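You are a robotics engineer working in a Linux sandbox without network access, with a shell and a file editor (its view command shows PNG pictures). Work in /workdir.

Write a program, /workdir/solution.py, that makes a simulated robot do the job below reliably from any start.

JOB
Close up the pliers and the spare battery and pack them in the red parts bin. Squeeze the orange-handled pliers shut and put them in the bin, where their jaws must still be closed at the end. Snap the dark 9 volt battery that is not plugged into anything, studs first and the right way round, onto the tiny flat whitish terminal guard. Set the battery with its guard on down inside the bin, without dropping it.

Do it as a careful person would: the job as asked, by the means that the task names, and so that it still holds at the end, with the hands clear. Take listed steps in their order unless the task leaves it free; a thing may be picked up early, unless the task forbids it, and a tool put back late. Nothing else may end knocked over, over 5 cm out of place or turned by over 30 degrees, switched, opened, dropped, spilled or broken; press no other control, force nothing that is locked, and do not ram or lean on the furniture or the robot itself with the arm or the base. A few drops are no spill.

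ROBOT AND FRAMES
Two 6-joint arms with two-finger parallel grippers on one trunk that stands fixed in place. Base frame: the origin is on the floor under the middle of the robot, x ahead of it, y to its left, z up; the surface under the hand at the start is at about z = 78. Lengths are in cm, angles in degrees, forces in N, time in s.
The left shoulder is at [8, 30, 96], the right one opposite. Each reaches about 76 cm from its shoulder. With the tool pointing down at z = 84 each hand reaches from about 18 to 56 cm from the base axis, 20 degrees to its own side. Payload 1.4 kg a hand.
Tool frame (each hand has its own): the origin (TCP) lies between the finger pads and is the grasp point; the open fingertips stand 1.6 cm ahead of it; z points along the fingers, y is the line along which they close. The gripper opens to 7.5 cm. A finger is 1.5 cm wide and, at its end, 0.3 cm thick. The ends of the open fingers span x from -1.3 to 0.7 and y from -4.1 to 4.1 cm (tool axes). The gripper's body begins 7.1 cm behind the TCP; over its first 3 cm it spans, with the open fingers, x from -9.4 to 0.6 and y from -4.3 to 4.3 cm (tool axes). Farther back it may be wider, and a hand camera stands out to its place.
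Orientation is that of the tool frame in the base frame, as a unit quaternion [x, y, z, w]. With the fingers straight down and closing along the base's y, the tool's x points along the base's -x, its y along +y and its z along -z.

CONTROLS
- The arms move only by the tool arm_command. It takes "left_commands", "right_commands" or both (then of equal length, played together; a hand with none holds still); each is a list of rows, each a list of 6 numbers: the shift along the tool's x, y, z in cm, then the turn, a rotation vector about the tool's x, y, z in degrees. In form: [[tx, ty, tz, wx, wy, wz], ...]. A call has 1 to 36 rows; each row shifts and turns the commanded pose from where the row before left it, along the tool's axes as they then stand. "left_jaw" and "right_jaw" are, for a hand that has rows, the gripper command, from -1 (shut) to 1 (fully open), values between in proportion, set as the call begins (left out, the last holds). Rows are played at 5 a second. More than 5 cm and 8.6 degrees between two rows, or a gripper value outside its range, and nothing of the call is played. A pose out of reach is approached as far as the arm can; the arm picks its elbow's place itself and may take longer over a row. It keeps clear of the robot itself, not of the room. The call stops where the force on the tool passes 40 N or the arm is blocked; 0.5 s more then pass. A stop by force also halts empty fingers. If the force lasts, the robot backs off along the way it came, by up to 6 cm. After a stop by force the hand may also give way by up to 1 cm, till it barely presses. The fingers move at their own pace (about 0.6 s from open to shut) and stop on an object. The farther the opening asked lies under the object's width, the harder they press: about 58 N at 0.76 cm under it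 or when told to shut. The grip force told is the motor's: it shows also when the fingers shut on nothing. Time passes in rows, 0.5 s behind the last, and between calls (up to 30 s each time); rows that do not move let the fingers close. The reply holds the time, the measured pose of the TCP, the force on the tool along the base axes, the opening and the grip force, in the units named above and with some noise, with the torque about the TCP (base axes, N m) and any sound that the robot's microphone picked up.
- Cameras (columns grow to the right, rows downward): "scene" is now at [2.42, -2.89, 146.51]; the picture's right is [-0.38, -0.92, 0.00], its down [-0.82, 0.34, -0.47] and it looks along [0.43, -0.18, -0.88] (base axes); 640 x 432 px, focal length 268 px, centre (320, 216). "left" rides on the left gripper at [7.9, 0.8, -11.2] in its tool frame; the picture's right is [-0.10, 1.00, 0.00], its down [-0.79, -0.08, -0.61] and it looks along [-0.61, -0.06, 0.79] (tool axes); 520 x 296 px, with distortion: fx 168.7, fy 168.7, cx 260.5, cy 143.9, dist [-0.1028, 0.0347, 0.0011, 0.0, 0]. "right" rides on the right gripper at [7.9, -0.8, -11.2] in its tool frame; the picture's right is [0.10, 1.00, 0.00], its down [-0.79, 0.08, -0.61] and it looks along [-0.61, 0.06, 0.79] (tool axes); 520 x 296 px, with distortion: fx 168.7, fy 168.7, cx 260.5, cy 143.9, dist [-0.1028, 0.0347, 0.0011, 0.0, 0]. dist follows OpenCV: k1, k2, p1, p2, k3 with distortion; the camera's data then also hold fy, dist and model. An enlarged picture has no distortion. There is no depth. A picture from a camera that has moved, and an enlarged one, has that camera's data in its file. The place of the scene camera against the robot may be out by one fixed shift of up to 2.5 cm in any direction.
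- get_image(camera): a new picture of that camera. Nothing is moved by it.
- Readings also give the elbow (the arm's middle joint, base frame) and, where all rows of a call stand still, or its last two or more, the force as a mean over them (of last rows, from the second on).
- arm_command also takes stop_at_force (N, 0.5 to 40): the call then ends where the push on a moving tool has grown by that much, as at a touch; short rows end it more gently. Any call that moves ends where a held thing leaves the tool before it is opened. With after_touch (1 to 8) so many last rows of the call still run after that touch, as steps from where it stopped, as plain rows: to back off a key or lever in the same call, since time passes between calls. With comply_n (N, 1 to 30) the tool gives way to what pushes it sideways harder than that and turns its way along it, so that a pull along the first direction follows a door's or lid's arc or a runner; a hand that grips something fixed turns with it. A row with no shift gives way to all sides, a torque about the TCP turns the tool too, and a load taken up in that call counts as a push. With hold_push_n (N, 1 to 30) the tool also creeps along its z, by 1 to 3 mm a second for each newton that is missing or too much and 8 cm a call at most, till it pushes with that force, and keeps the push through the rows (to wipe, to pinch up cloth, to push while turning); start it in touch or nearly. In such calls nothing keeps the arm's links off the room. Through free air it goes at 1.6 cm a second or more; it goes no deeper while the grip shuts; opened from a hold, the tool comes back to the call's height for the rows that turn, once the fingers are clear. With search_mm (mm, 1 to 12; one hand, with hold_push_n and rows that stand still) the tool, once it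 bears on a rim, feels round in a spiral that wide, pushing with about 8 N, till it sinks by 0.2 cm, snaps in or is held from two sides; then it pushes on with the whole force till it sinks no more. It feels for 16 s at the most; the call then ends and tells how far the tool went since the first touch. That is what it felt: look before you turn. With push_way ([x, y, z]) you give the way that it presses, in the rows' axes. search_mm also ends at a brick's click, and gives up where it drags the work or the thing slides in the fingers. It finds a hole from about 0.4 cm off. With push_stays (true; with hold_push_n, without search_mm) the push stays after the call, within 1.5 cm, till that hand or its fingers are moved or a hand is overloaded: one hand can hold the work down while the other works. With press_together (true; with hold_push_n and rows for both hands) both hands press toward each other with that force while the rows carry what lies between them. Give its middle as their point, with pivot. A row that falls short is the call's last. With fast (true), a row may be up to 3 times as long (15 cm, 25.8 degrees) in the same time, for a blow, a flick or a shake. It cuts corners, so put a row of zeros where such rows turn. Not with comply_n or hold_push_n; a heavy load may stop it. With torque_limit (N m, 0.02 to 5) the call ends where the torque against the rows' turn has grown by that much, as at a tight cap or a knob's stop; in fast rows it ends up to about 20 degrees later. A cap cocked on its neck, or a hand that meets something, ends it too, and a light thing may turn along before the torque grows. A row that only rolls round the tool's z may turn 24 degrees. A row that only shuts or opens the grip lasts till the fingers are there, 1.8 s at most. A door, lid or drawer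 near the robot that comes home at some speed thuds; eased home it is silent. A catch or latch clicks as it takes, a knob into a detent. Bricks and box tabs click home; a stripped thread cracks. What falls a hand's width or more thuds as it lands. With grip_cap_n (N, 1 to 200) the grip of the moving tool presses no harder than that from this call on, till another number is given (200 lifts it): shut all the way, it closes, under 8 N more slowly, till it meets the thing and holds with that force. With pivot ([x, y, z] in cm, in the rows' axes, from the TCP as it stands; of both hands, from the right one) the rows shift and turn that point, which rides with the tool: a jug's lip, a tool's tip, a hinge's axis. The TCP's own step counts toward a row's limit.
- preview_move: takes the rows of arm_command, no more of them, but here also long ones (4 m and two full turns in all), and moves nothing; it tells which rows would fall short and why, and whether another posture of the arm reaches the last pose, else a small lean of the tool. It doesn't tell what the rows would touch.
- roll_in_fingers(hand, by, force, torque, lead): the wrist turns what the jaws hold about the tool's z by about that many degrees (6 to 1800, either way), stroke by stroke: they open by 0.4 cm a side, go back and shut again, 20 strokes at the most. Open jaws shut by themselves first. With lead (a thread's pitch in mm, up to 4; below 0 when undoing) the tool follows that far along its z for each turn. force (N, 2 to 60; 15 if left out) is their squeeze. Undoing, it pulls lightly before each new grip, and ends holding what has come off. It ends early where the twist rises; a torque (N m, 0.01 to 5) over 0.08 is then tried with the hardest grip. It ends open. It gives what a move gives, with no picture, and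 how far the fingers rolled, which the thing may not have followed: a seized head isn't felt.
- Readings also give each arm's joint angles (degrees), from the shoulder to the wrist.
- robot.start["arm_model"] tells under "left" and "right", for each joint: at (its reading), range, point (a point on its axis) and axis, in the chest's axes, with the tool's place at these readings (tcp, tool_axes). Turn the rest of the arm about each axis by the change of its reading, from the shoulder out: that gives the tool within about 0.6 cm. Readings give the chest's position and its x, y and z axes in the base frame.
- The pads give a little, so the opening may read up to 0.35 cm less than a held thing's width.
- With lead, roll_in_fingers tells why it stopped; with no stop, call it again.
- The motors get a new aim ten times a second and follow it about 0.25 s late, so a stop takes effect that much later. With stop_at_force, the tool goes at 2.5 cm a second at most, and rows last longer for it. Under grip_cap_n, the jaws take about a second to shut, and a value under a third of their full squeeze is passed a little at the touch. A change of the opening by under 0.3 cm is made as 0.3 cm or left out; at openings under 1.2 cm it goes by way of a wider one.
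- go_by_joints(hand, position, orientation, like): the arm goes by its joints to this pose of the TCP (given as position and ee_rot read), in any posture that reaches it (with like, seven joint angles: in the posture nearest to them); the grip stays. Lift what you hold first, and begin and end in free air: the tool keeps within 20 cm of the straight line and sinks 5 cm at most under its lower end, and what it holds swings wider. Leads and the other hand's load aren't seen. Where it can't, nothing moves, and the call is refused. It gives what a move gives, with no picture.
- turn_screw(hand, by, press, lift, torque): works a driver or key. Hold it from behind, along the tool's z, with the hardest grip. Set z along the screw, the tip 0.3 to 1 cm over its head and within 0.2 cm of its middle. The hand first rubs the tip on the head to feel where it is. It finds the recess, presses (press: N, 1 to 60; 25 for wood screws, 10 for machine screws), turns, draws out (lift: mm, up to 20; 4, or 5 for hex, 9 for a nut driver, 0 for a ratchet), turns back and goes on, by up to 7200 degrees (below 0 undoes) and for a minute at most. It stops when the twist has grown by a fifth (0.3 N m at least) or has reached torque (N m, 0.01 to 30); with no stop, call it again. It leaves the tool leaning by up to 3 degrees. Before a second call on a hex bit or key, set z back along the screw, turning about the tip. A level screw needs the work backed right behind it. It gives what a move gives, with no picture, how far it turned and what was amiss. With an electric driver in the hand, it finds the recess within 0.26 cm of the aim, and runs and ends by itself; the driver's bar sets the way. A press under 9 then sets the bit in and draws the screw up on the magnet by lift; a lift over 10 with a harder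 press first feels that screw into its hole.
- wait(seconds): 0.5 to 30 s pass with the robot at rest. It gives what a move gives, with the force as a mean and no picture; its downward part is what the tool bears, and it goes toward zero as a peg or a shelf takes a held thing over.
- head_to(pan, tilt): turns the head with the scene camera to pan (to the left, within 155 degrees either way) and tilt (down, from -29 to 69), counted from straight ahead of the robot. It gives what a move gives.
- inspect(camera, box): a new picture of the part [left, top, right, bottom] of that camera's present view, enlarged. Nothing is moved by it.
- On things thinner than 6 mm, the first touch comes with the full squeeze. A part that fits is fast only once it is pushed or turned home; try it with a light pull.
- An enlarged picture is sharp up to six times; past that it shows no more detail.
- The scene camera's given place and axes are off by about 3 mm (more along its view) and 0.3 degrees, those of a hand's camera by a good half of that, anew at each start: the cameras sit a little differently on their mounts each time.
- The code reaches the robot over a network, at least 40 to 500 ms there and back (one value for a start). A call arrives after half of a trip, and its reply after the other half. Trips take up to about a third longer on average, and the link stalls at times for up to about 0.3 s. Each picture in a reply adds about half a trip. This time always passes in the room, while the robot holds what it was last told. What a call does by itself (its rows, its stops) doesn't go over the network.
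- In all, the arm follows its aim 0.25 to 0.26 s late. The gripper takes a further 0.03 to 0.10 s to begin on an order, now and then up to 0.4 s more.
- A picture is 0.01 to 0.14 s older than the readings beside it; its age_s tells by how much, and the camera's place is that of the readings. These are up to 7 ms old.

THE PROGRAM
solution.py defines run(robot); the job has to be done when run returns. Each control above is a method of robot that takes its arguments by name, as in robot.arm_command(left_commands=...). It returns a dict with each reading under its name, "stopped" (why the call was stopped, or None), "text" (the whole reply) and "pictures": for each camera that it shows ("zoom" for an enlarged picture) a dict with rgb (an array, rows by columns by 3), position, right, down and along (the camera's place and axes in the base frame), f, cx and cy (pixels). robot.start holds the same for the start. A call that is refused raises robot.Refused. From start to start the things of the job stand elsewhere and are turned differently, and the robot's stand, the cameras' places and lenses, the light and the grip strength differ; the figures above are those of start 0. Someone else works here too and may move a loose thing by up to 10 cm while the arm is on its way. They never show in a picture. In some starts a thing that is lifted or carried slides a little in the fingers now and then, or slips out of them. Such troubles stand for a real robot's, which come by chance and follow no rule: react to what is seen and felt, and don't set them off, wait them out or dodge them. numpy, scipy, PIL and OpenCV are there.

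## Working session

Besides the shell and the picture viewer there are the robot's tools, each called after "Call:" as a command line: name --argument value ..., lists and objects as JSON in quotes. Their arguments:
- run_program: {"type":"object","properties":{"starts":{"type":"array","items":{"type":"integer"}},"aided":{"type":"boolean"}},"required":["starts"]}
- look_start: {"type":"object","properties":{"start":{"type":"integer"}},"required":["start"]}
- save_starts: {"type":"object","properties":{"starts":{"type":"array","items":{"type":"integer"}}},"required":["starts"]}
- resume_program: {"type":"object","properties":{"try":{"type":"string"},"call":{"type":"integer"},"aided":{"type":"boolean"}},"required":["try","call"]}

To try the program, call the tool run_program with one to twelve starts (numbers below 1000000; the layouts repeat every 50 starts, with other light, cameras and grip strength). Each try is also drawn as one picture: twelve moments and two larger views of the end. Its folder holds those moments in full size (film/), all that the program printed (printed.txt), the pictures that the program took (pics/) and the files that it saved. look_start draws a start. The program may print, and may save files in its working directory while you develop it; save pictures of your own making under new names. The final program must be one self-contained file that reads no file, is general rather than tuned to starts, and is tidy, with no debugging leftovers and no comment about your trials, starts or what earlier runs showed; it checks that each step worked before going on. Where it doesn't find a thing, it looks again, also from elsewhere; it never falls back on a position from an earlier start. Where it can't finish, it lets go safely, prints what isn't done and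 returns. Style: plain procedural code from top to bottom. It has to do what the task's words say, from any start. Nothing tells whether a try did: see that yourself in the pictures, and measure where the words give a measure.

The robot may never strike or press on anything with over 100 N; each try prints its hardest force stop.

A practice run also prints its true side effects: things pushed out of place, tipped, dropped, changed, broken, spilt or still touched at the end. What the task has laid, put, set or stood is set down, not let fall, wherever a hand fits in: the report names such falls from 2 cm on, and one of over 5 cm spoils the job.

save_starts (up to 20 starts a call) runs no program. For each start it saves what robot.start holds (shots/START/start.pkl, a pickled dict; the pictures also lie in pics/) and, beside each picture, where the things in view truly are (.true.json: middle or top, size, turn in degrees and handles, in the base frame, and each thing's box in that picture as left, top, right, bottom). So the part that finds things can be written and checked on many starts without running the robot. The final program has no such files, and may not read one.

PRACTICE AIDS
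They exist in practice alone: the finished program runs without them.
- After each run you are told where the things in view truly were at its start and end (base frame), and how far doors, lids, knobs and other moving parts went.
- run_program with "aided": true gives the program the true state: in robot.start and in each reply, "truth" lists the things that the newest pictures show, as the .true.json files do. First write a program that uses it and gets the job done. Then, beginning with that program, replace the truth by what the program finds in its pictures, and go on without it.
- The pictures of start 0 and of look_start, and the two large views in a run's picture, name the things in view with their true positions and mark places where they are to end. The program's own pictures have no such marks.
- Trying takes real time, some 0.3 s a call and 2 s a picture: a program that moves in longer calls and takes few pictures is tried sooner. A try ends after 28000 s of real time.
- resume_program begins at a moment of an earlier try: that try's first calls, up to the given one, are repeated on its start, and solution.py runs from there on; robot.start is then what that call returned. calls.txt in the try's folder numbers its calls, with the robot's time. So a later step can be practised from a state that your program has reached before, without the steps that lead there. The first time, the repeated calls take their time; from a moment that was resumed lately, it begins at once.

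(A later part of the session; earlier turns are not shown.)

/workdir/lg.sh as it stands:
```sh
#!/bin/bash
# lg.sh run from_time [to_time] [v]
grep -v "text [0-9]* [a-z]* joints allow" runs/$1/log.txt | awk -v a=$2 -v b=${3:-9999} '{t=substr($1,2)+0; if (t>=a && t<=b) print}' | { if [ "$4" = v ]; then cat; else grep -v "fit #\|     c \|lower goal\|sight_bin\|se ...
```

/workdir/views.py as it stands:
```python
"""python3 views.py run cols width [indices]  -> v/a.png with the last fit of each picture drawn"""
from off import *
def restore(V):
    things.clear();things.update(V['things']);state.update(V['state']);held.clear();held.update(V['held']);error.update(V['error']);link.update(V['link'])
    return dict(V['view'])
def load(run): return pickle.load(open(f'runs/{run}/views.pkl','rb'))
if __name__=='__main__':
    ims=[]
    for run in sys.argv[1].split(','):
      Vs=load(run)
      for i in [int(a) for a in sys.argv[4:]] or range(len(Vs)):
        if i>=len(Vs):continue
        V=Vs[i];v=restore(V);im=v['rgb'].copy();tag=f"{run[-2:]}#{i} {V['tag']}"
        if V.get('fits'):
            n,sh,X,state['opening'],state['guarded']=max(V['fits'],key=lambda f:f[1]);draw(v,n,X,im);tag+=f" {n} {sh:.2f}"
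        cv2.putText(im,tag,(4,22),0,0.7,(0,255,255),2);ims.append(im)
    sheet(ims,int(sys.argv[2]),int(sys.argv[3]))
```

Call:
run_program --starts '[0,7,8,1,14,22]' --aided true

```text
start 0: the program ran to its end; ended at 82 s after 69 calls; force stops 0; side effects: battery guard/cap is still touched; picture: runs/019_start0/film.png
truly, at the start (base frame, cm): pliers handle middle [27.3, -20.6, 78.9], turned to 30.0 degrees (shut 0.0, open 30.0); orange combination pliers middle [32.5, -18.9, 78.9], turned -66.0 degrees; battery terminal guard middle [35.0, 15.4, 78.3], turned 137.0 degrees; spare 9 volt battery middle [48.0, 20.0, 80.3], turned -90.0 degrees; short red wire middle [54.5, -26.6, 78.2], turned -116.0 degrees; cream surface socket middle [64.9, 30.8, 80.0], turned -84.0 degrees; red parts bin middle [50.0, -7.0, 84.2], turned 0.0 degrees; light blue cable middle [67.6, -35.9, 78.8]; white cable middle [70.4, -40.0, 79.2]; clear-handled screwdriver middle [68.4, -5.5, 78.8], turned 17.0 degrees; white switch third rocker middle [65.0, 4.2, 80.4], turned to 7.0 degrees (shut -7.0, open 7.0); tall blue housing middle [56.5, 63.5, 81.2], turned -104.0 degrees; white switch second rocker middle [66.9, 4.1, 80.4], turned to 7.0 degrees (shut -7.0, open 7.0); white triple switch middle [66.9, 4.1, 79.2], turned -93.0 degrees; dark blue cable middle [75.2, -41.0, 78.3]; white switch first rocker middle [68.9, 4.0, 80.4], turned to -7.0 degrees (shut -7.0, open 7.0)
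truly, at the end (base frame, cm): pliers handle middle [27.3, -20.6, 78.9], turned to 30.0 degrees (shut 0.0, open 30.0); orange combination pliers middle [32.5, -18.9, 78.9], turned -66.0 degrees; battery terminal guard middle [34.4, 15.7, 78.3], turned 137.0 degrees; spare 9 volt battery middle [35.1, 15.4, 80.7], turned 138.0 degrees; red parts bin middle [50.0, -7.0, 84.2], turned 0.0 degrees; white switch third rocker middle [65.0, 4.2, 80.4], turned to 7.0 degrees (shut -7.0, open 7.0); cream surface socket middle [64.9, 30.8, 80.0], turned -84.0 degrees; white switch second rocker middle [66.9, 4.1, 80.4], turned to 7.0 degrees (shut -7.0, open 7.0); white triple switch middle [66.9, 4.1, 79.2], turned -93.0 degrees; white switch first rocker middle [68.9, 4.0, 80.4], turned to -7.0 degrees (shut -7.0, open 7.0); clear-handled screwdriver middle [68.4, -5.5, 78.8], turned 17.0 degrees; light blue cable middle [67.6, -35.9, 78.8]; single-stripped blue lead middle [71.2, -3.0, 78.2], turned 179.0 degrees; white cable middle [70.4, -40.0, 79.2]
truly, parts that move: pliers handle turns from 0 (shut) to 30 (open) degrees: 30 at the start, 30 to 30 on the way, 30 at the end; white switch third rocker turns from -7 (shut) to 7 (open) degrees: 7 at the start, 7 to 7 on the way, 7 at the end; white switch second rocker turns from -7 (shut) to 7 (open) degrees: 7 at the start, 7 to 7 on the way, 7 at the end; white switch first rocker turns from -7 (shut) to 7 (open) degrees: -7 at the start, -7 to -7 on the way, -7 at the end
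Traceback (most recent call last):
  File "solution.py", line 1270, in run
    try: (globals().get('experiment') or _run)(_Robot(robot))
         ~~~~~~~~~~~~~~~~~~~~~~~~~~~~~~~~~~~~~^^^^^^^^^^^^^^^
  File "solution.py", line 1291, in experiment
    change=misfit();foot=things['battery'][:3,3]
  File "solution.py", line 999, in misfit
    raise Trouble("the guard cannot be seen under the battery")
<run_path>.Trouble: the guard cannot be seen under the battery

start 7: the program ran to its end; ended at 98 s after 87 calls; force stops 0; side effects: battery guard/cap is still touched; picture: runs/019_start7/film.png
truly, at the start (base frame, cm): pliers handle middle [33.9, -15.1, 78.9], turned to 30.0 degrees (shut 0.0, open 30.0); orange combination pliers middle [39.0, -17.2, 78.9], turned -106.0 degrees; battery terminal guard middle [44.0, 10.8, 78.3], turned -63.0 degrees; spare 9 volt battery middle [53.0, 20.0, 80.3], turned -90.0 degrees; short red wire middle [59.5, -26.6, 78.2], turned -116.0 degrees; red parts bin middle [55.0, -7.0, 84.2], turned 0.0 degrees; cream surface socket middle [69.9, 30.8, 80.0], turned -84.0 degrees; light blue cable middle [72.6, -35.9, 78.8]; white cable middle [75.4, -40.0, 79.2]; clear-handled screwdriver middle [73.4, -5.5, 78.8], turned 17.0 degrees; tall blue housing middle [61.5, 63.5, 81.2], turned -104.0 degrees; white triple switch middle [71.9, 4.1, 79.2], turned -93.0 degrees; dark blue cable middle [80.2, -41.0, 78.3]; white switch first rocker middle [73.9, 4.0, 80.4], turned to -7.0 degrees (shut -7.0, open 7.0)
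truly, at the end (base frame, cm): pliers handle middle [33.9, -15.1, 78.9], turned to 30.0 degrees (shut 0.0, open 30.0); orange combination pliers middle [39.0, -17.2, 78.9], turned -106.0 degrees; battery terminal guard middle [41.7, 12.5, 78.3], turned -64.0 degrees; spare 9 volt battery middle [42.2, 12.2, 84.8], turned -62.0 degrees; red parts bin middle [55.0, -7.0, 84.2], turned 0.0 degrees; white switch third rocker middle [70.0, 4.2, 80.4], turned to 7.0 degrees (shut -7.0, open 7.0); white switch second rocker middle [71.9, 4.1, 80.4], turned to 7.0 degrees (shut -7.0, open 7.0); white triple switch middle [71.9, 4.1, 79.2], turned -93.0 degrees; white switch first rocker middle [73.9, 4.0, 80.4], turned to -7.0 degrees (shut -7.0, open 7.0); clear-handled screwdriver middle [73.4, -5.5, 78.8], turned 17.0 degrees; cream surface socket middle [69.9, 30.8, 80.0], turned -84.0 degrees; single-stripped blue lead middle [76.2, -3.0, 78.2], turned 179.0 degrees; light blue cable middle [72.6, -35.9, 78.8]; white cable middle [75.4, -40.0, 79.2]
truly, parts that move: pliers handle turns from 0 (shut) to 30 (open) degrees: 30 at the start, 30 to 30 on the way, 30 at the end; white switch first rocker turns from -7 (shut) to 7 (open) degrees: -7 at the start, -7 to -7 on the way, -7 at the end; white switch third rocker turns from -7 (shut) to 7 (open) degrees: 7 at the start, 7 to 7 on the way, 7 at the end; white switch second rocker turns from -7 (shut) to 7 (open) degrees: 7 at the start, 7 to 7 on the way, 7 at the end

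start 8: the program ran to its end; ended at 110 s after 87 calls; force stops 0; side effects: battery guard/cap is still touched; picture: runs/019_start8/film.png
truly, at the start (base frame, cm): pliers handle middle [30.8, -19.7, 78.9], turned to 30.0 degrees (shut 0.0, open 30.0); orange combination pliers middle [35.1, -16.3, 78.9], turned -46.0 degrees; battery terminal guard middle [36.7, 6.4, 78.3], turned -52.0 degrees; spare 9 volt battery middle [53.0, 20.0, 80.3], turned -90.0 degrees; short red wire middle [59.5, -26.6, 78.2], turned -116.0 degrees; cream surface socket middle [69.9, 30.8, 80.0], turned -84.0 degrees; red parts bin middle [54.3, -3.4, 84.2], turned -4.0 degrees; light blue cable middle [72.6, -35.9, 78.8]; white cable middle [75.4, -40.0, 79.2]; white switch third rocker middle [70.0, 4.2, 80.4], turned to 7.0 degrees (shut -7.0, open 7.0); tall blue housing middle [61.5, 63.5, 81.2], turned -104.0 degrees; white switch second rocker middle [71.9, 4.1, 80.4], turned to 7.0 degrees (shut -7.0, open 7.0); white triple switch middle [71.9, 4.1, 79.2], turned -93.0 degrees; dark blue cable middle [80.2, -41.0, 78.3]; white switch first rocker middle [73.9, 4.0, 80.4], turned to -7.0 degrees (shut -7.0, open 7.0)
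truly, at the end (base frame, cm): pliers handle middle [30.8, -19.7, 78.9], turned to 30.0 degrees (shut 0.0, open 30.0); orange combination pliers middle [35.1, -16.3, 78.9], turned -46.0 degrees; battery terminal guard middle [34.2, 8.4, 78.3], turned -55.0 degrees; spare 9 volt battery middle [34.3, 7.7, 84.8], turned -55.0 degrees; red parts bin middle [54.3, -3.4, 84.2], turned -4.0 degrees; white switch third rocker middle [70.0, 4.2, 80.4], turned to 7.0 degrees (shut -7.0, open 7.0); white switch second rocker middle [71.9, 4.1, 80.4], turned to 7.0 degrees (shut -7.0, open 7.0); white triple switch middle [71.9, 4.1, 79.2], turned -93.0 degrees; clear-handled screwdriver middle [73.4, -5.5, 78.8], turned 17.0 degrees; white switch first rocker middle [73.9, 4.0, 80.4], turned to -7.0 degrees (shut -7.0, open 7.0); light blue cable middle [72.6, -35.9, 78.8]; cream surface socket middle [69.9, 30.8, 80.0], turned -84.0 degrees; white cable middle [75.4, -40.0, 79.2]
truly, parts that move: pliers handle turns from 0 (shut) to 30 (open) degrees: 30 at the start, 30 to 30 on the way, 30 at the end; white switch third rocker turns from -7 (shut) to 7 (open) degrees: 7 at the start, 7 to 7 on the way, 7 at the end; white switch second rocker turns from -7 (shut) to 7 (open) degrees: 7 at the start, 7 to 7 on the way, 7 at the end; white switch first rocker turns from -7 (shut) to 7 (open) degrees: -7 at the start, -7 to -7 on the way, -7 at the end

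start 1: the program ran to its end; ended at 111 s after 91 calls; force stops 0; side effects: battery guard/cap is still touched; picture: runs/019_start1/film.png
truly, at the start (base frame, cm): pliers handle middle [31.3, -12.6, 78.9], turned to 30.0 degrees (shut 0.0, open 30.0); orange combination pliers middle [36.5, -14.1, 78.9], turned -100.0 degrees; battery terminal guard middle [41.7, 16.2, 78.3], turned 106.0 degrees; spare 9 volt battery middle [53.0, 20.0, 80.3], turned -90.0 degrees; short red wire middle [59.5, -26.6, 78.2], turned -116.0 degrees; red parts bin middle [52.6, -3.9, 84.2], turned 180.0 degrees; cream surface socket middle [69.9, 30.8, 80.0], turned -84.0 degrees; light blue cable middle [72.6, -35.9, 78.8]; white cable middle [75.4, -40.0, 79.2]; clear-handled screwdriver middle [73.4, -5.5, 78.8], turned 17.0 degrees; tall blue housing middle [61.5, 63.5, 81.2], turned -104.0 degrees; white switch second rocker middle [71.9, 4.1, 80.4], turned to 7.0 degrees (shut -7.0, open 7.0); white triple switch middle [71.9, 4.1, 79.2], turned -93.0 degrees; dark blue cable middle [80.2, -41.0, 78.3]; white switch first rocker middle [73.9, 4.0, 80.4], turned to -7.0 degrees (shut -7.0, open 7.0)
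truly, at the end (base frame, cm): pliers handle middle [31.3, -12.6, 78.9], turned to 30.0 degrees (shut 0.0, open 30.0); orange combination pliers middle [36.5, -14.1, 78.9], turned -100.0 degrees; battery terminal guard middle [39.1, 16.6, 78.3], turned 103.0 degrees; spare 9 volt battery middle [39.5, 16.4, 84.8], turned 94.0 degrees; red parts bin middle [52.6, -3.9, 84.2], turned 180.0 degrees; white switch second rocker middle [71.9, 4.1, 80.4], turned to 7.0 degrees (shut -7.0, open 7.0); white triple switch middle [71.9, 4.1, 79.2], turned -93.0 degrees; white switch first rocker middle [73.9, 4.0, 80.4], turned to -7.0 degrees (shut -7.0, open 7.0); clear-handled screwdriver middle [73.4, -5.5, 78.8], turned 17.0 degrees; light blue cable middle [72.6, -35.9, 78.8]; white cable middle [75.4, -40.0, 79.2]
truly, parts that move: pliers handle turns from 0 (shut) to 30 (open) degrees: 30 at the start, 30 to 30 on the way, 30 at the end; white switch second rocker turns from -7 (shut) to 7 (open) degrees: 7 at the start, 7 to 7 on the way, 7 at the end; white switch first rocker turns from -7 (shut) to 7 (open) degrees: -7 at the start, -7 to -7 on the way, -7 at the end; white switch third rocker turns from -7 (shut) to 7 (open) degrees: 7 at the start, 7 to 7 on the way, 7 at the end

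start 14: the program ran to its end; ended at 187 s after 142 calls; force stops 0; side effects: battery guard on the floor; battery guard/cap is still touched; picture: runs/019_start14/film.png
truly, at the start (base frame, cm): pliers handle middle [37.9, -11.8, 78.9], turned to 30.0 degrees (shut 0.0, open 30.0); orange combination pliers middle [43.2, -13.1, 78.9], turned -98.0 degrees; battery terminal guard middle [38.5, 16.9, 78.3], turned 139.0 degrees; spare 9 volt battery middle [58.0, 20.0, 80.3], turned -90.0 degrees; short red wire middle [64.5, -26.6, 78.2], turned -116.0 degrees; red parts bin middle [60.0, -7.0, 84.2], turned 0.0 degrees; cream surface socket middle [74.9, 30.8, 80.0], turned -84.0 degrees; light blue cable middle [77.6, -35.9, 78.8]; white cable middle [80.4, -40.0, 79.2]; clear-handled screwdriver middle [78.4, -5.5, 78.8], turned 17.0 degrees; tall blue housing middle [66.5, 63.5, 81.2], turned -104.0 degrees; white switch third rocker middle [75.0, 4.2, 80.4], turned to 7.0 degrees (shut -7.0, open 7.0)
truly, at the end (base frame, cm): pliers handle middle [37.9, -11.8, 78.9], turned to 30.0 degrees (shut 0.0, open 30.0); orange combination pliers middle [43.2, -13.1, 78.9], turned -98.0 degrees; battery terminal guard middle [80.5, 86.6, 0.3], turned 34.0 degrees; spare 9 volt battery middle [33.1, 18.6, 84.4], turned 137.0 degrees; red parts bin middle [60.0, -7.0, 84.2], turned 0.0 degrees; cream surface socket middle [74.9, 30.8, 80.0], turned -84.0 degrees; white switch third rocker middle [75.0, 4.2, 80.4], turned to 7.0 degrees (shut -7.0, open 7.0)
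truly, parts that move: pliers handle turns from 0 (shut) to 30 (open) degrees: 30 at the start, 30 to 30 on the way, 30 at the end; white switch third rocker turns from -7 (shut) to 7 (open) degrees: 7 at the start, 7 to 7 on the way, 7 at the end; earth terminal screw turns from 0 (shut) to 540 (open) degrees: 0 at the start, 0 to 0 on the way, 0 at the end; white switch second rocker turns from -7 (shut) to 7 (open) degrees: 7 at the start, 7 to 7 on the way, 7 at the end; white switch first rocker turns from -7 (shut) to 7 (open) degrees: -7 at the start, -7 to -7 on the way, -7 at the end

start 22: the program ran to its end; ended at 133 s after 106 calls; force stops 0; side effects: battery guard/cap is still touched; picture: runs/019_start22/film.png
truly, at the start (base frame, cm): pliers handle middle [32.0, -14.5, 78.9], turned to 30.0 degrees (shut 0.0, open 30.0); orange combination pliers middle [37.4, -15.5, 78.9], turned -95.0 degrees; battery terminal guard middle [43.0, 4.3, 78.3], turned 51.0 degrees; spare 9 volt battery middle [53.0, 20.0, 80.3], turned -90.0 degrees; short red wire middle [59.5, -26.6, 78.2], turned -116.0 degrees; red parts bin middle [55.0, -7.0, 84.2], turned 0.0 degrees; cream surface socket middle [69.9, 30.8, 80.0], turned -84.0 degrees; light blue cable middle [72.6, -35.9, 78.8]; white cable middle [75.4, -40.0, 79.2]; clear-handled screwdriver middle [73.4, -5.5, 78.8], turned 17.0 degrees; tall blue housing middle [61.5, 63.5, 81.2], turned -104.0 degrees; white switch third rocker middle [70.0, 4.2, 80.4], turned to 7.0 degrees (shut -7.0, open 7.0); white switch second rocker middle [71.9, 4.1, 80.4], turned to 7.0 degrees (shut -7.0, open 7.0); white triple switch middle [71.9, 4.1, 79.2], turned -93.0 degrees;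 dark blue cable middle [80.2, -41.0, 78.3]; white switch first rocker middle [73.9, 4.0, 80.4], turned to -7.0 degrees (shut -7.0, open 7.0)
truly, at the end (base frame, cm): pliers handle middle [32.0, -14.5, 78.9], turned to 30.0 degrees (shut 0.0, open 30.0); orange combination pliers middle [37.4, -15.5, 78.9], turned -95.0 degrees; battery terminal guard middle [43.0, 4.3, 78.3], turned 51.0 degrees; spare 9 volt battery middle [44.8, 4.7, 82.0], turned 51.0 degrees; red parts bin middle [55.0, -7.0, 84.2], turned 0.0 degrees; white switch third rocker middle [70.0, 4.2, 80.4], turned to 7.0 degrees (shut -7.0, open 7.0); white switch second rocker middle [71.9, 4.1, 80.4], turned to 7.0 degrees (shut -7.0, open 7.0); white triple switch middle [71.9, 4.1, 79.2], turned -93.0 degrees; clear-handled screwdriver middle [73.4, -5.5, 78.8], turned 17.0 degrees; white switch first rocker middle [73.9, 4.0, 80.4], turned to -7.0 degrees (shut -7.0, open 7.0); single-stripped blue lead middle [76.2, -3.0, 78.2], turned 179.0 degrees; cream surface socket middle [69.9, 30.8, 80.0], turned -84.0 degrees; light blue cable middle [72.6, -35.9, 78.8]; white cable middle [75.4, -40.0, 79.2]
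truly, parts that move: pliers handle turns from 0 (shut) to 30 (open) degrees: 30 at the start, 30 to 30 on the way, 30 at the end; white switch third rocker turns from -7 (shut) to 7 (open) degrees: 7 at the start, 7 to 7 on the way, 7 at the end; white switch second rocker turns from -7 (shut) to 7 (open) degrees: 7 at the start, 7 to 7 on the way, 7 at the end; white switch first rocker turns from -7 (shut) to 7 (open) degrees: -7 at the start, -7 to -7 on the way, -7 at the end
Traceback (most recent call last):
  File "solution.py", line 1270, in run
    try: (globals().get('experiment') or _run)(_Robot(robot))
         ~~~~~~~~~~~~~~~~~~~~~~~~~~~~~~~~~~~~~^^^^^^^^^^^^^^^
  File "solution.py", line 1288, in experiment
    look(hand, "guard", 0.7)
    ~~~~^^^^^^^^^^^^^^^^^^^^
  File "solution.py", line 1240, in g
    r = f(*a, **k)
  File "solution.py", line 963, in look
    raise Trouble(f"the {name} is not where it was")
<run_path>.Trouble: the guard is not where it was
```

```bash
cd /workdir; for s in 0 7 8 1 14; do echo == $s; grep -h "TOUCH\|PRESSED\|Trouble\|lower ->" runs/019_start$s/log.txt | tail -10| sed 's/  */ /g;s/TOUCH//;s/TRUE//' | cut -c1-190; done
```

```text
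== 0
[38] lower -> left height -0.08 off [-0.1 0.04 -0.08] [-0.02 0.11 0.21] F [-1.6, 0.8, 1.5]
[68] lower -> left height -0.32 off [ 0.03 -0.09 -0.29] [-0.03 -0.19 0. ] F [-1.1, 1.0, 4.5]
[68]  0 off [-0.23 -0.17 0. ] 0.0 read [34.88 16.16 82.84] strain [-0.28 0.13 -0.67] F [-1.1, 1.0, 4.5]  [35.3, 15.7, 80.9] y138.0 t2 [35.0, 15.4, 78.3] y137.0 t0
[72]  1 off [ 0.12 -0.3 0. ] -0.3 read [34.6 16.22 82.84] strain [-0.23 -0.1 -0.66] F [-0.7, -0.2, 4.8]  [35.0, 15.7, 80.9] y138.0 t2 [35.0, 15.4, 78.3] y137.0 t0
[77]  2 off [ 0. -0.04 0. ] 0.2 read [34.74 15.9 82.8 ] strain [-0.25 -0.07 -0.62] F [1.3, -0.6, 2.9]  [35.2, 15.4, 80.9] y138.0 t2 [35.1, 15.4, 78.3] y137.0 t0
 raise Trouble("the guard cannot be seen under the battery")
<run_path>.Trouble: the guard cannot be seen under the battery
== 7
[58] lower -> left height -0.18 off [-0. -0.08 -0.15] [-0.02 -0.19 -0.12] F [-0.1, 0.6, 2.3]
[58]  0 off [0.15 0.23 0. ] 0.7 read [43.28 10.14 83.09] strain [-0.13 0.14 -0.55] F [-0.1, 0.6, 2.3]  [43.8, 10.6, 80.9] y-63.0 t0 [44.0, 10.8, 78.3] y-63.0 t0
[62]  1 off [-0.12 -0.23 0. ] 0.8 read [43.45 10.47 83.11] strain [-0.15 0.04 -0.57] F [-0.7, -0.9, 2.4]  [44.0, 11.0, 80.9] y-62.0 t1 [43.9, 10.8, 78.3] y-63.0 t0
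[66]  2 off [-0.16 -0.18 0. ] -0.1 read [43.37 10.38 83.1 ] strain [-0.18 -0.1 -0.56] F [1.2, -0.6, 1.4]  [44.0, 11.0, 80.9] y-61.0 t1 [43.9, 10.8, 78.3] y-63.0 t0
[70]  3 off [0.04 0.03 0. ] -0.4 read [43.2 10.18 83.06] strain [-0.18 -0.08 -0.52] F [-0.1, 0.9, 1.1]  [43.8, 10.8, 80.9] y-61.0 t1 [43.8, 10.8, 78.3] y-63.0 t0
[74]  4 off [-0.57 0.4 0. ] 0.5 read [43.19 10.18 83.03] strain [-0.13 -0.05 -0.49] F [-0.2, 0.4, 0.8]  [43.8, 10.7, 80.8] y-62.0 t1 [43.2, 11.1, 78.3] y-62.0 t0
[78]  5 off [-0.4 0.27 0. ] 0.1 read [42.65 10.56 83.13] strain [-0.16 -0.04 -0.58] F [-0.5, 0.4, 1.7]  [43.2, 11.1, 80.9] y-61.0 t1 [42.9, 11.4, 78.3] y-62.0 t0
[82]  6 off [-0.28 0.31 0. ] -0.0 read [42.23 10.85 83.1 ] strain [-0.14 -0.06 -0.55] F [0.3, 0.9, 2.2]  [42.8, 11.4, 80.9] y-61.0 t1 [42.6, 11.8, 78.3] y-62.0 t0
[86]  7 off [-0.22 0.14 0. ] -0.4 read [42. 11.18 83.13] strain [-0.19 -0.08 -0.58] F [0.5, 0.5, 1.5]  [42.6, 11.8, 81.0] y-61.0 t1 [42.5, 12.0, 78.3] y-62.0 t0
[90]  8 off [-0.16 0.5 0. ] -0.0 read [41.78 11.22 83.11] strain [-0.19 0.02 -0.56] F [0.1, -0.5, 2.3]  [42.4, 11.8, 80.9] y-62.0 t1 [42.3, 12.3, 78.3] y-62.0 t0
== 8
[67] lower -> left height -0.75 off [ 0.1 -0.13 -0.7 ] [-0.37 -0.42 0.14] F [0.3, 0.3, 2.0]
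[67]  0 off [ 0.31 -0.41 0. ] 0.1 read [36.21 6.14 83.31] strain [-0.35 0.53 -0.62] F [0.3, 0.3, 2.0]  [36.5, 6.7, 80.9] y-51.0 t3 [36.9, 6.2, 78.3] y-52.0 t0
[71]  1 off [-0.24 -0.46 0. ] -0.4 read [36.36 6.32 83.28] strain [-0.19 -0.06 -0.6 ] F [1.6, -0.8, 3.3]  [36.6, 6.9, 80.9] y-51.0 t1 [36.5, 6.5, 78.3] y-52.0 t0
[76]  2 off [0.03 0.01 0. ] -0.2 read [36.1 5.83 83.22] strain [-0.17 -0.02 -0.54] F [0.0, 0.3, 2.5]  [36.5, 6.5, 80.9] y-51.0 t1 [36.5, 6.6, 78.3] y-52.0 t0
[80]  3 off [-0.49 0.43 0. ] 0.8 read [36.14 5.86 83.28] strain [-0.18 -0.04 -0.6 ] F [0.2, 1.0, 3.9]  [36.5, 6.5, 80.9] y-52.0 t2 [36.0, 6.9, 78.3] y-51.0 t0
[84]  4 off [-0.28 0.19 0. ] 0.8 read [35.66 6.28 83.27] strain [-0.2 -0.03 -0.59] F [-0.5, 0.3, 3.3]  [36.0, 7.0, 80.9] y-51.0 t1 [35.7, 7.1, 78.3] y-51.0 t0
[88]  5 off [-0.33 0.18 0. ] -2.9 read [35.38 6.49 83.27] strain [-0.19 -0.05 -0.59] F [0.3, -0.5, 3.6]  [35.7, 7.2, 80.9] y-50.0 t1 [35.5, 7.4, 78.3] y-54.0 t0
[93]  6 off [-0.32 0.44 0. ] -1.0 read [35.08 6.56 83.27] strain [-0.22 0.06 -0.58] F [-0.4, 0.4, 3.3]  [35.4, 7.3, 80.9] y-53.0 t1 [35.1, 7.6, 78.3] y-54.0 t0
[97]  7 off [-0.27 0.06 0. ] 0.4 read [34.75 7.12 83.26] strain [-0.2 -0.06 -0.57] F [0.0, 0.5, 3.1]  [35.1, 7.8, 80.9] y-54.0 t1 [34.8, 7.8, 78.3] y-55.0 t0
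[101]  8 off [-0.37 -0.12 0. ] -0.9 read [34.48 7.19 83.26] strain [-0.2 -0.07 -0.57] F [2.0, 0.4, 4.0]  [34.9, 7.9, 80.9] y-54.0 t1 [34.6, 7.9, 78.3] y-55.0 t0
== 1
[70] lower -> left height -0.48 off [ 0.01 0.02 -0.43] [-0.07 -0.03 -0.04] F [-4.9, 1.3, 3.1]
[70]  0 off [-0.01 -0.34 0. ] 0.2 read [41.47 16.28 83.91] strain [-0.01 -0.04 -0.75] F [-4.9, 1.3, 3.1]  [41.7, 16.5, 80.9] y107.0 t2 [41.7, 16.2, 78.3] y106.0 t0
[74]  1 off [-0.05 -0.19 0. ] -0.2 read [41.53 16.01 83.9 ] strain [-0.09 -0.12 -0.74] F [1.0, -0.2, 4.1]  [41.7, 16.3, 80.9] y107.0 t2 [41.7, 16.2, 78.3] y106.0 t0
[78]  2 off [-0.35 0.04 0. ] -0.6 read [41.54 15.85 83.91] strain [-0.14 -0.14 -0.75] F [-0.2, 0.9, 5.1]  [41.7, 16.2, 80.9] y106.0 t2 [41.4, 16.2, 78.3] y106.0 t0
[82]  3 off [-0.3 0.24 0. ] -6.4 read [41.13 15.86 83.9 ] strain [-0.07 -0.11 -0.73] F [0.0, 0.8, 4.1]  [41.4, 16.2, 80.9] y106.0 t2 [41.1, 16.4, 78.3] y100.0 t0
[86]  4 off [-0.39 0.21 0. ] -0.4 read [40.94 16.03 83.87] strain [-0.14 -0.03 -0.7 ] F [-0.6, 0.3, 4.1]  [41.1, 16.3, 80.9] y99.0 t2 [40.8, 16.5, 78.3] y99.0 t0
[90]  5 off [-0.38 0.1 0. ] -5.0 read [40.5 16.27 83.92] strain [-0.08 -0.06 -0.75] F [0.6, 0.0, 4.4]  [40.7, 16.5, 80.9] y99.0 t2 [40.4, 16.6, 78.3] y94.0 t0
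[94]  6 off [-0.4 0.04 0. ] 0.7 read [40.22 16.33 83.89] strain [-0.14 -0.02 -0.72] F [1.3, 0.4, 4.1]  [40.4, 16.6, 80.9] y94.0 t2 [40.0, 16.6, 78.3] y95.0 t0
[99]  7 off [-0.28 -0.12 0. ] -1.2 read [39.82 16.39 83.89] strain [-0.14 -0.04 -0.72] F [-0.5, 0.6, 4.4]  [40.0, 16.7, 80.9] y95.0 t2 [39.8, 16.6, 78.3] y94.0 t0
[103]  8 off [-0.22 -0.21 0. ] 0.2 read [39.57 16.35 83.87] strain [-0.16 -0.13 -0.7 ] F [-0.4, 0.9, 4.1]  [39.7, 16.7, 80.9] y94.0 t2 [39.5, 16.5, 78.3] y94.0 t0
== 14
[141] lower -> left height -0.47 off [ 0.07 -0.01 -0.42] [-0.11 -0.15 -0.02] F [-2.7, 1.2, 3.9]
[141]  0 off [-0.01 -0. 0. ] 0.3 read [38.72 16.66 82.84] strain [-0.49 0.17 -0.65] F [-2.7, 1.2, 3.9]  [38.5, 16.9, 80.9] y139.0 t1 [38.5, 16.9, 78.3] y139.0 t0
[145]  1 off [-0.67 -0.13 0. ] 1.0 read [38.52 16.89 82.72] strain [-0.3 -0.07 -0.53] F [1.0, 0.5, 3.1]  [38.3, 17.3, 80.7] y139.0 t1 [37.5, 17.3, 78.3] y140.0 t0
[150]  2 off [-0.69 0.22 0. ] -1.4 read [37.81 16.77 82.68] strain [-0.27 -0.08 -0.48] F [-0.7, 1.0, 3.3]  [37.6, 17.2, 80.7] y140.0 t1 [36.8, 17.5, 78.3] y139.0 t1
[154]  3 off [-0.59 0.17 0. ] 0.8 read [37.16 17. 82.71] strain [-0.3 -0.08 -0.51] F [0.0, -0.2, 4.4]  [36.9, 17.4, 80.7] y139.0 t1 [36.3, 17.7, 78.3] y139.0 t1
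[159]  4 off [-0.69 0.23 0. ] -1.5 read [36.59 17.11 82.71] strain [-0.32 -0.03 -0.5 ] F [0.7, 0.9, 2.8]  [36.3, 17.5, 80.7] y140.0 t1 [35.6, 17.9, 78.3] y138.0 t1
[164]  5 off [-0.61 0.22 0. ] 1.1 read [35.88 17.33 82.71] strain [-0.29 -0.01 -0.49] F [0.0, 0.6, 4.1]  [35.6, 17.7, 80.7] y138.0 t1 [35.0, 18.1, 78.3] y139.0 t0
[168]  6 off [-0.66 0.23 0. ] -1.5 read [35.25 17.58 82.69] strain [-0.28 -0.05 -0.47] F [1.3, 0.5, 4.0]  [35.0, 18.0, 80.7] y139.0 t1 [34.3, 18.4, 78.3] y138.0 t0
[173]  7 off [-0.53 0.25 0. ] 1.2 read [34.59 17.77 82.72] strain [-0.28 0. -0.49] F [0.1, 1.0, 3.2]  [34.3, 18.2, 80.7] y138.0 t1 [33.7, 18.6, 78.3] y139.0 t1
[177]  8 off [-0.62 0.28 0. ] -1.8 read [34.1 17.97 82.71] strain [-0.32 0.04 -0.48] F [0.0, 0.0, 3.6]  [33.8, 18.3, 80.7] y139.0 t1 [33.1, 18.7, 78.3] y137.0 t1
```

```bash
cd /workdir; W=200 ./lg.sh 019_start14 170 | head -20; W=200 ./lg.sh 019_start14 0 140 | cut -c1-200; W=200 ./lg.sh 019_start22 0 | head -40
```

```text
[173] TOUCH 7 off [-0.53 0.25 0. ] 1.2 read [34.59 17.77 82.72] strain [-0.28 0. -0.49] F [0.1, 1.0, 3.2] TRUE [34.3, 18.2, 80.7] y138.0 t1 [33.7, 18.6, 78.3] y139.0 t1
[177] TOUCH 8 off [-0.62 0.28 0. ] -1.8 read [34.1 17.97 82.71] strain [-0.32 0.04 -0.48] F [0.0, 0.0, 3.6] TRUE [33.8, 18.3, 80.7] y139.0 t1 [33.1, 18.7, 78.3] y137.0 t1
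[177] text 137 heard: thud
[177] !! arm_command 137 None thud
[187] RISEN TRUE [33.1, 18.6, 84.4] y137.0 t1 [80.5, 86.6, 0.3] y34.0 t0
[187] END calls 142 real 297 cpu 12 {'head_to': (1, 1.24), 'get_image': (1, 1.08), 'arm_command': (104, 2.22), 'inspect': (31, 1.19), 'wait': (5, 1.71)}
[187] truth bin [60.0, -7.0, 84.2] y0.0 t0
[187] truth battery [33.1, 18.6, 84.4] y137.0 t1
[187] truth guard [80.5, 86.6, 0.3] y34.0 t0
[187] truth pliers [43.2, -13.1, 78.9] y-98.0 t0 pivot [41.3, -17.1, 78.9] open 30.0
[1] text 2 taken
[1] route -> left to [36. 38. 99.] q [ 25. -1. 105. 63. -33. 66.] least 6.00 top 99 call 2
[6] route -> right to [ 36. -38. 99.] q [-25. -1. 105. 63. 33. -66.] least 6.00 top 99 call 4
[10] find -> bin [60.61 -5.4 78. ] y0.0 t0.0 open 30 head -0.64 TRUE [60.0, -7.0, 84.2] y0.0 t0
[10] find -> pliers [ 41.72 -15.45 78. ] y-84.1 t0.0 open 30 head -0.64 TRUE [43.2, -13.1, 78.9] y-98.0 t0 pivot [41.3, -17.1, 78.9] open 30.0
[10] find -> battery [58.73 21.72 78. ] y-89.6 t0.0 open 30 head -0.64 TRUE [58.0, 20.0, 80.3] y-90.0 t0
[10] find -> guard [38.94 18.54 78. ] y138.8 t0.0 open 30 head -0.64 TRUE [38.5, 16.9, 78.3] y139.0 t0
[10] choose -> battery left width 2.6 grip z [ 0. 0.34 -0.94] goal [51. 18. 78.] y180.0 t0.0 final False
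[23] route -> left to [58.35 21.72 86.61] q [-12. 56. 48. 55. 6. -9.] least 2.39 top 99 call 16
[30] look -> left battery [58.89 21.82 78. ] y-90.2 t0.0 err [ 0.36 2.07 -0.05] [-1.78 1.5 2.28] TRUE [58.0, 20.0, 80.3] y-90.0 t0
[35] look -> left battery [58.96 22.06 78. ] y-89.9 t0.0 err [ 0.36 2.06 -0.11] [-1.68 1.55 2.28] TRUE [58.0, 20.0, 80.3] y-90.0 t0
[45] lower -> left height -0.12 off [-0.13 0.05 -0.12] [0.09 0.46 0.09] F [-8.7, 2.1, -0.3]
[52] check_grip -> slid 0.15 gap 2.55 in tool [ 1.09 -0.13 4.4 ] now [58.93 22.02 81.83] y-89.9 t0.9 TRUE [58.0, 20.1, 84.1] y-90.0 t1
[52] choose -> battery left width 2.55 grip z [-0.02 0.34 -0.94] goal [51. 18. 78.] y180.0 t0.0 final False
[52] route -> left to [51.05 18.45 86.51] q [-16. 43. 70. 60. -17. 76.] least 4.04 top 87 call 42
[60] check_grip -> slid 0.10 gap 2.55 in tool [ 1.17 -0.07 4.41] now [51.05 18.1 82.06] y180.0 t0.3 TRUE [50.4, 17.0, 84.4] y-179.0 t2
[77] lower -> left height -0.19 off [ 0.03 0.02 -0.16] [-0.05 -0.02 0.05] F [0.6, -0.5, 4.1]
[84] look -> left battery [51.07 17.89 78. ] y179.8 t0.0 err [0.38 2.06 0.13] [-1.59 1.66 2.29] TRUE [50.3, 16.9, 80.3] y-179.0 t0
[84] choose -> battery left width 1.7 grip z [-0.17 0. -0.98] goal [38.94 18.54 78.6 ] y138.8 t0.0 final True
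[88] route -> left to [50.82 17.89 86.67] q [-18. 47. 64. 58. 5. -15.] least 2.49 top 90 call 71
[96] look -> left battery [50.87 18.62 78. ] y-178.7 t0.0 err [0.12 2. 0.03] [-0.87 1.36 3.13] TRUE [50.3, 16.9, 80.3] y-179.0 t0
[101] look -> left battery [50.99 18.77 78. ] y-178.9 t0.0 err [0.12 1.99 0.07] [-0.75 1.35 3.13] TRUE [50.3, 16.9, 80.3] y-179.0 t0
[111] lower -> left height -0.08 off [-0.09 -0.01 -0.08] [0.01 0.22 0.03] F [-0.5, 0.7, 0.9]
[118] check_grip -> slid 0.08 gap 1.62 in tool [ 0.47 -0.04 4.45] now [50.97 18.8 81.86] y-178.7 t0.3 TRUE [50.3, 16.9, 84.1] y-179.0 t0
[118] choose -> battery left width 1.62 grip z [-0.18 -0. -0.98] goal [38.94 18.54 78.6 ] y138.8 t0.0 final True
[118] route -> left to [38.71 18.78 87.06] q [-23. 21. 105. 44. -2. 21.] least 4.00 top 87 call 98
[122] check_grip -> slid 0.07 gap 1.62 in tool [0.49 0.02 4.47] now [39.02 18.57 82.69] y139.2 t0.4 TRUE [38.3, 17.1, 85.0] y139.0 t1
[122] look -> left guard [38.94 18.54 78. ] y138.8 t0.0 err [ 0.06 2.07 -0.36] [-0.74 1.35 2.81] TRUE [38.5, 16.9, 78.3] y139.0 t0
[128] look -> left guard [38.98 18.55 78. ] y138.9 t0.0 err [ 0.06 2.07 -0.18] [-0.74 1.35 2.81] TRUE [38.5, 16.9, 78.3] y139.0 t0
[1] text 2 taken
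[1] route -> left to [36. 38. 99.] q [ 25. -1. 105. 63. -33. 66.] least 6.00 top 99 call 2
[6] route -> right to [ 36. -38. 99.] q [-25. -1. 105. 63. 33. -66.] least 6.00 top 99 call 4
[10] find -> bin [55.98 -5.48 78. ] y0.4 t0.0 open 30 head 0.03 TRUE [55.0, -7.0, 84.2] y0.0 t0
[10] find -> pliers [ 36.64 -18.16 78. ] y-80.0 t0.0 open 30 head 0.03 TRUE [37.4, -15.5, 78.9] y-95.0 t0 pivot [35.8, -19.6, 78.9] open 30.0
[10] find -> battery [53.9 21.59 78. ] y-89.2 t0.0 open 30 head 0.03 TRUE [53.0, 20.0, 80.3] y-90.0 t0
[10] find -> guard [43.79 5.72 78. ] y51.5 t0.0 open 30 head 0.03 TRUE [43.0, 4.3, 78.3] y51.0 t0
[10] choose -> battery left width 1.7 grip z [ 0.34 -0. -0.94] goal [43.79 5.72 78.6 ] y51.5 t0.0 final True
[21] route -> left to [53.9 21.79 86.68] q [ 0. 47. 68. 61. -20. -89.] least 2.41 top 98 call 16
[32] look -> left battery [53.9 21.59 78. ] y-89.2 t0.0 err [ 0.92 1.25 -0.51] [-0.41 3.58 1.22] TRUE [53.0, 20.0, 80.3] y-90.0 t0
[36] look -> left battery [53.91 21.17 78. ] y-89.4 t0.0 err [ 0.92 1.25 -0.45] [-0.41 3.57 1.22] TRUE [53.0, 20.0, 80.3] y-90.0 t0
[46] lower -> left height -0.16 off [-0.17 0.1 -0.16] [-0.02 0.63 0.19] F [-9.3, -0.4, 0.3]
[52] check_grip -> slid 0.45 gap 1.63 in tool [-1.03 -0.04 4.08] now [53.97 20.98 82.33] y-89.5 t1.2 TRUE [53.1, 20.0, 84.2] y-90.0 t0
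[52] choose -> battery left width 1.63 grip z [ 0.32 -0. -0.95] goal [43.79 5.72 78.6 ] y51.5 t0.0 final True
[52] route -> left to [43.6 5.42 86.79] q [-48. 44. 75. 62. 22. 81.] least 2.55 top 95 call 44
[69] check_grip -> slid 0.06 gap 1.63 in tool [-1.01 0.01 4.07] now [43.85 5.48 82.88] y51.0 t0.5 TRUE [43.2, 4.8, 85.4] y50.0 t7
[69] Trouble the guard is not where it was
[69] route -> left to [35.88 41.34 98.81] q [ 25. -1. 105. 63. -33. 66.] least 3.60 top 99 call 55
[77] find -> bin [55.99 -5.48 78. ] y0.4 t0.0 open 30 head 0.03 TRUE [55.0, -7.0, 84.2] y0.0 t0
[77] find -> guard [43.8 5.72 78. ] y51.5 t0.0 open 30 head 0.03 TRUE [43.0, 4.3, 78.3] y51.0 t0
[77] choose -> battery left width 1.63 grip z [ 0.32 0. -0.95] goal [43.8 5.72 78.6 ] y51.5 t0.0 final True
[77] route -> left to [43.57 5.44 86.78] q [-47. 47. 70. 63. 20. 82.] least 2.97 top 99 call 64
[90] check_grip -> slid 0.05 gap 1.63 in tool [-0.99 0. 4.11] now [43.81 5.77 82.48] y51.0 t0.4 TRUE [44.6, 4.5, 84.1] y50.0 t5
[90] Trouble the guard is not where it was
[90] route -> left to [36.9 41.3 99. ] q [ 25. -1. 105. 63. -33. 66.] least 3.24 top 99 call 72
[100] find -> bin [55.98 -5.48 78. ] y0.4 t0.0 open 30 head 0.03 TRUE [55.0, -7.0, 84.2] y0.0 t0
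[100] find -> guard [43.8 5.72 78. ] y51.5 t0.0 open 30 head 0.03 TRUE [43.0, 4.3, 78.3] y51.0 t0
[100] choose -> battery left width 1.63 grip z [ 0.32 0. -0.95] goal [43.8 5.72 78.6 ] y51.5 t0.0 final True
[100] route -> left to [43.55 5.41 86.81] q [-47. 47. 70. 63. 20. 82.] least 3.01 top 99 call 83
[111] check_grip -> slid 0.07 gap 1.63 in tool [-1.04 0.01 4.06] now [43.93 5.58 82.89] y51.3 t0.3 TRUE [44.8, 4.4, 84.6] y50.0 t5
[111] Trouble the guard is not where it was
[111] route -> left to [36.92 41.41 99.01] q [ 25. -1. 105. 63. -33. 66.] least 3.17 top 102 call 90
[122] find -> bin [55.99 -5.48 78. ] y0.4 t0.0 open 30 head 0.04 TRUE [55.0, -7.0, 84.2] y0.0 t0
[122] find -> guard [43.8 5.72 78. ] y51.5 t0.0 open 30 head 0.04 TRUE [43.0, 4.3, 78.3] y51.0 t0
[132] Traceback (most recent call last):
 File "solution.py", line 1270, in run
 try: (globals().get('experiment') or _run)(_Robot(robot))
 ~~~~~~~~~~~~~~~~~~~~~~~~~~~~~~~~~~~~~^^^^^^^^^^^^^^^
 File "solution.py", line 1288, in experiment
 look(hand, "guard", 0.7)
```

View /workdir/runs/019_start14/film.png

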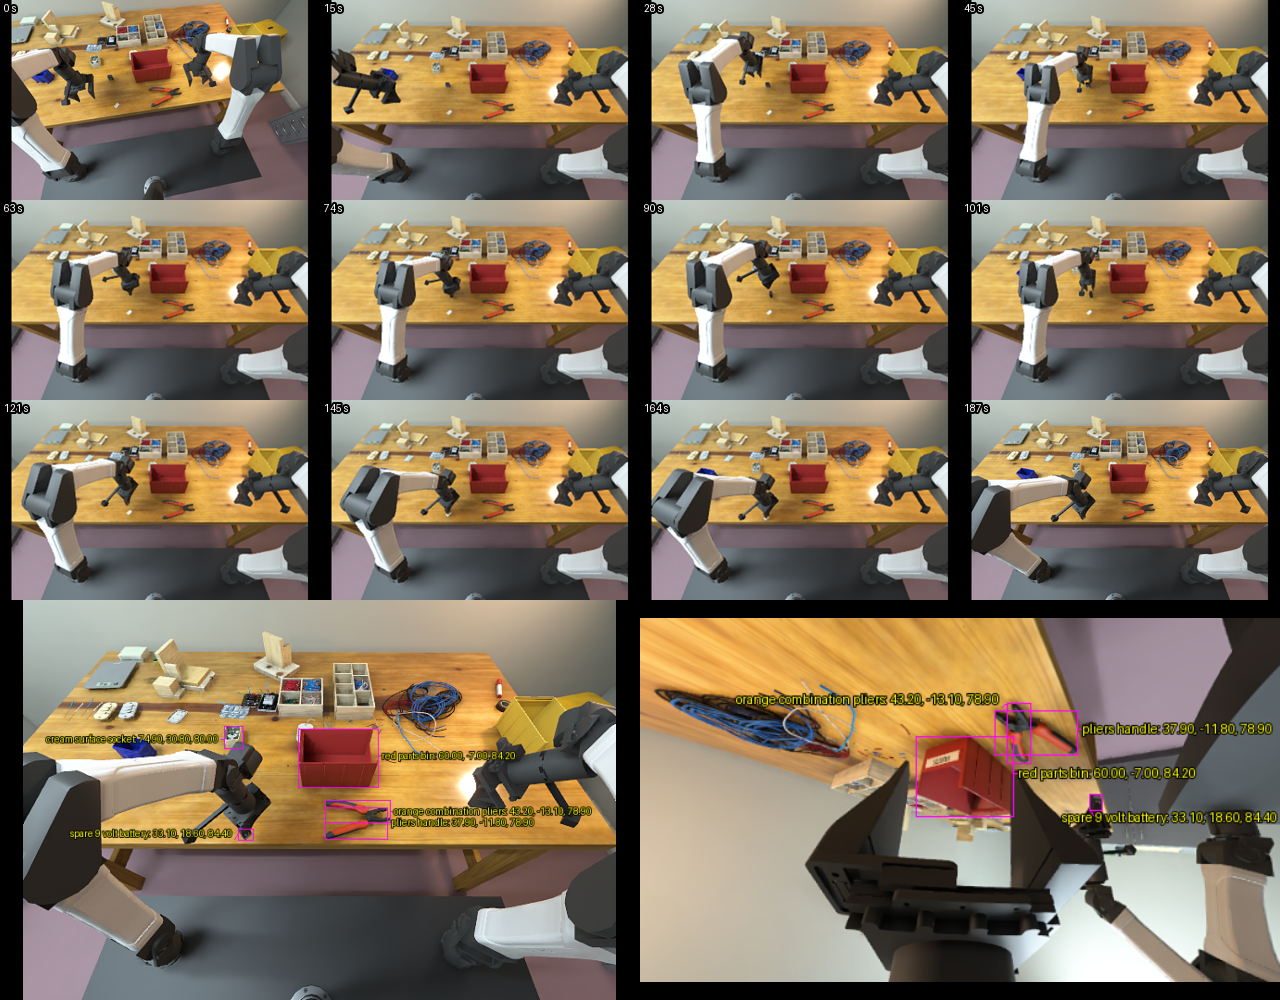

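```bash
cd /workdir; W=150 ./lg.sh 019_start22 20 91 v | grep -v "     c \| c \[" | grep "fit\|sight" | head -50; python3 views.py 019_start22 4 400 10 12 15 16 17 18 19 20
```

```text
[32] sight_bin -> left False err [ 0.59 1.31 -0.64] [-0.4 3.58 0.99]
[32] fit #8 left battery 0.67 moved [ 0.03 0.24 -0.12] [0. 0. 4.77]
[36] fit #9 left battery 0.80 moved [ 0.01 -0.02 -0.06] [-0. 0. -0.15]
[52] fit #10 left battery 1.00 moved [ 0.05 -0.27 0.34] [-1.16 -0.06 -0.04]
[69] fit #11 left battery 0.96 moved [ 0.05 -0.02 0.02] [-0.01 -0.11 -0.04]
[69] fit #12 left bin 0.73 moved [-0.01 -0.21 0.62] [-0.57 -3.1 -0.52]
[69] fit #12 left bin 0.74 moved [ 0. -0. -0.] [ 0.01 0.01 -0. ]
[69] sight_bin -> left True err [-0.12 3.34 -0.19] [0.26 6.66 0.27]
[69] fit #13 left guard 0.00 moved [0. 0. 0.] [ 0. 0. -0.]
[77] fit #17 left bin 0.95 moved [ 0.45 -3.04 -1.55] [-0.43 3.86 -1.24]
[77] fit #17 left bin 0.95 moved [ 0. -0.01 -0.01] [-0.01 0.01 -0.01]
[77] sight_bin -> left True err [-0.49 1.95 0.41] [0.61 2.78 1.55]
[77] fit #18 right bin 1.00 moved [ 0.42 0.44 -0.02] [-0.02 -0.03 -0. ]
[77] fit #18 right bin 1.00 moved [-0. -0. -0.] [-0. 0. 0.]
[77] sight_bin -> right True err [1.16 0.93 0.4 ] [ 0.71 -1.74 1.13]
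[90] fit #20 left battery 0.96 moved [ 0.02 0.03 -0.03] [-0.03 0.04 0.06]
[90] fit #21 left bin 0.88 moved [-0.13 -0.05 0.74] [-2.22 0.66 -0.57]
[90] fit #21 left bin 0.87 moved [-0. 0. 0.] [-0. 0.01 -0. ]
[90] sight_bin -> left True err [0.9 3.3 0. ] [2.84 2.05 0.67]
[90] fit #22 left guard 0.00 moved [0. 0. 0.] [0. 0. 0.]
```

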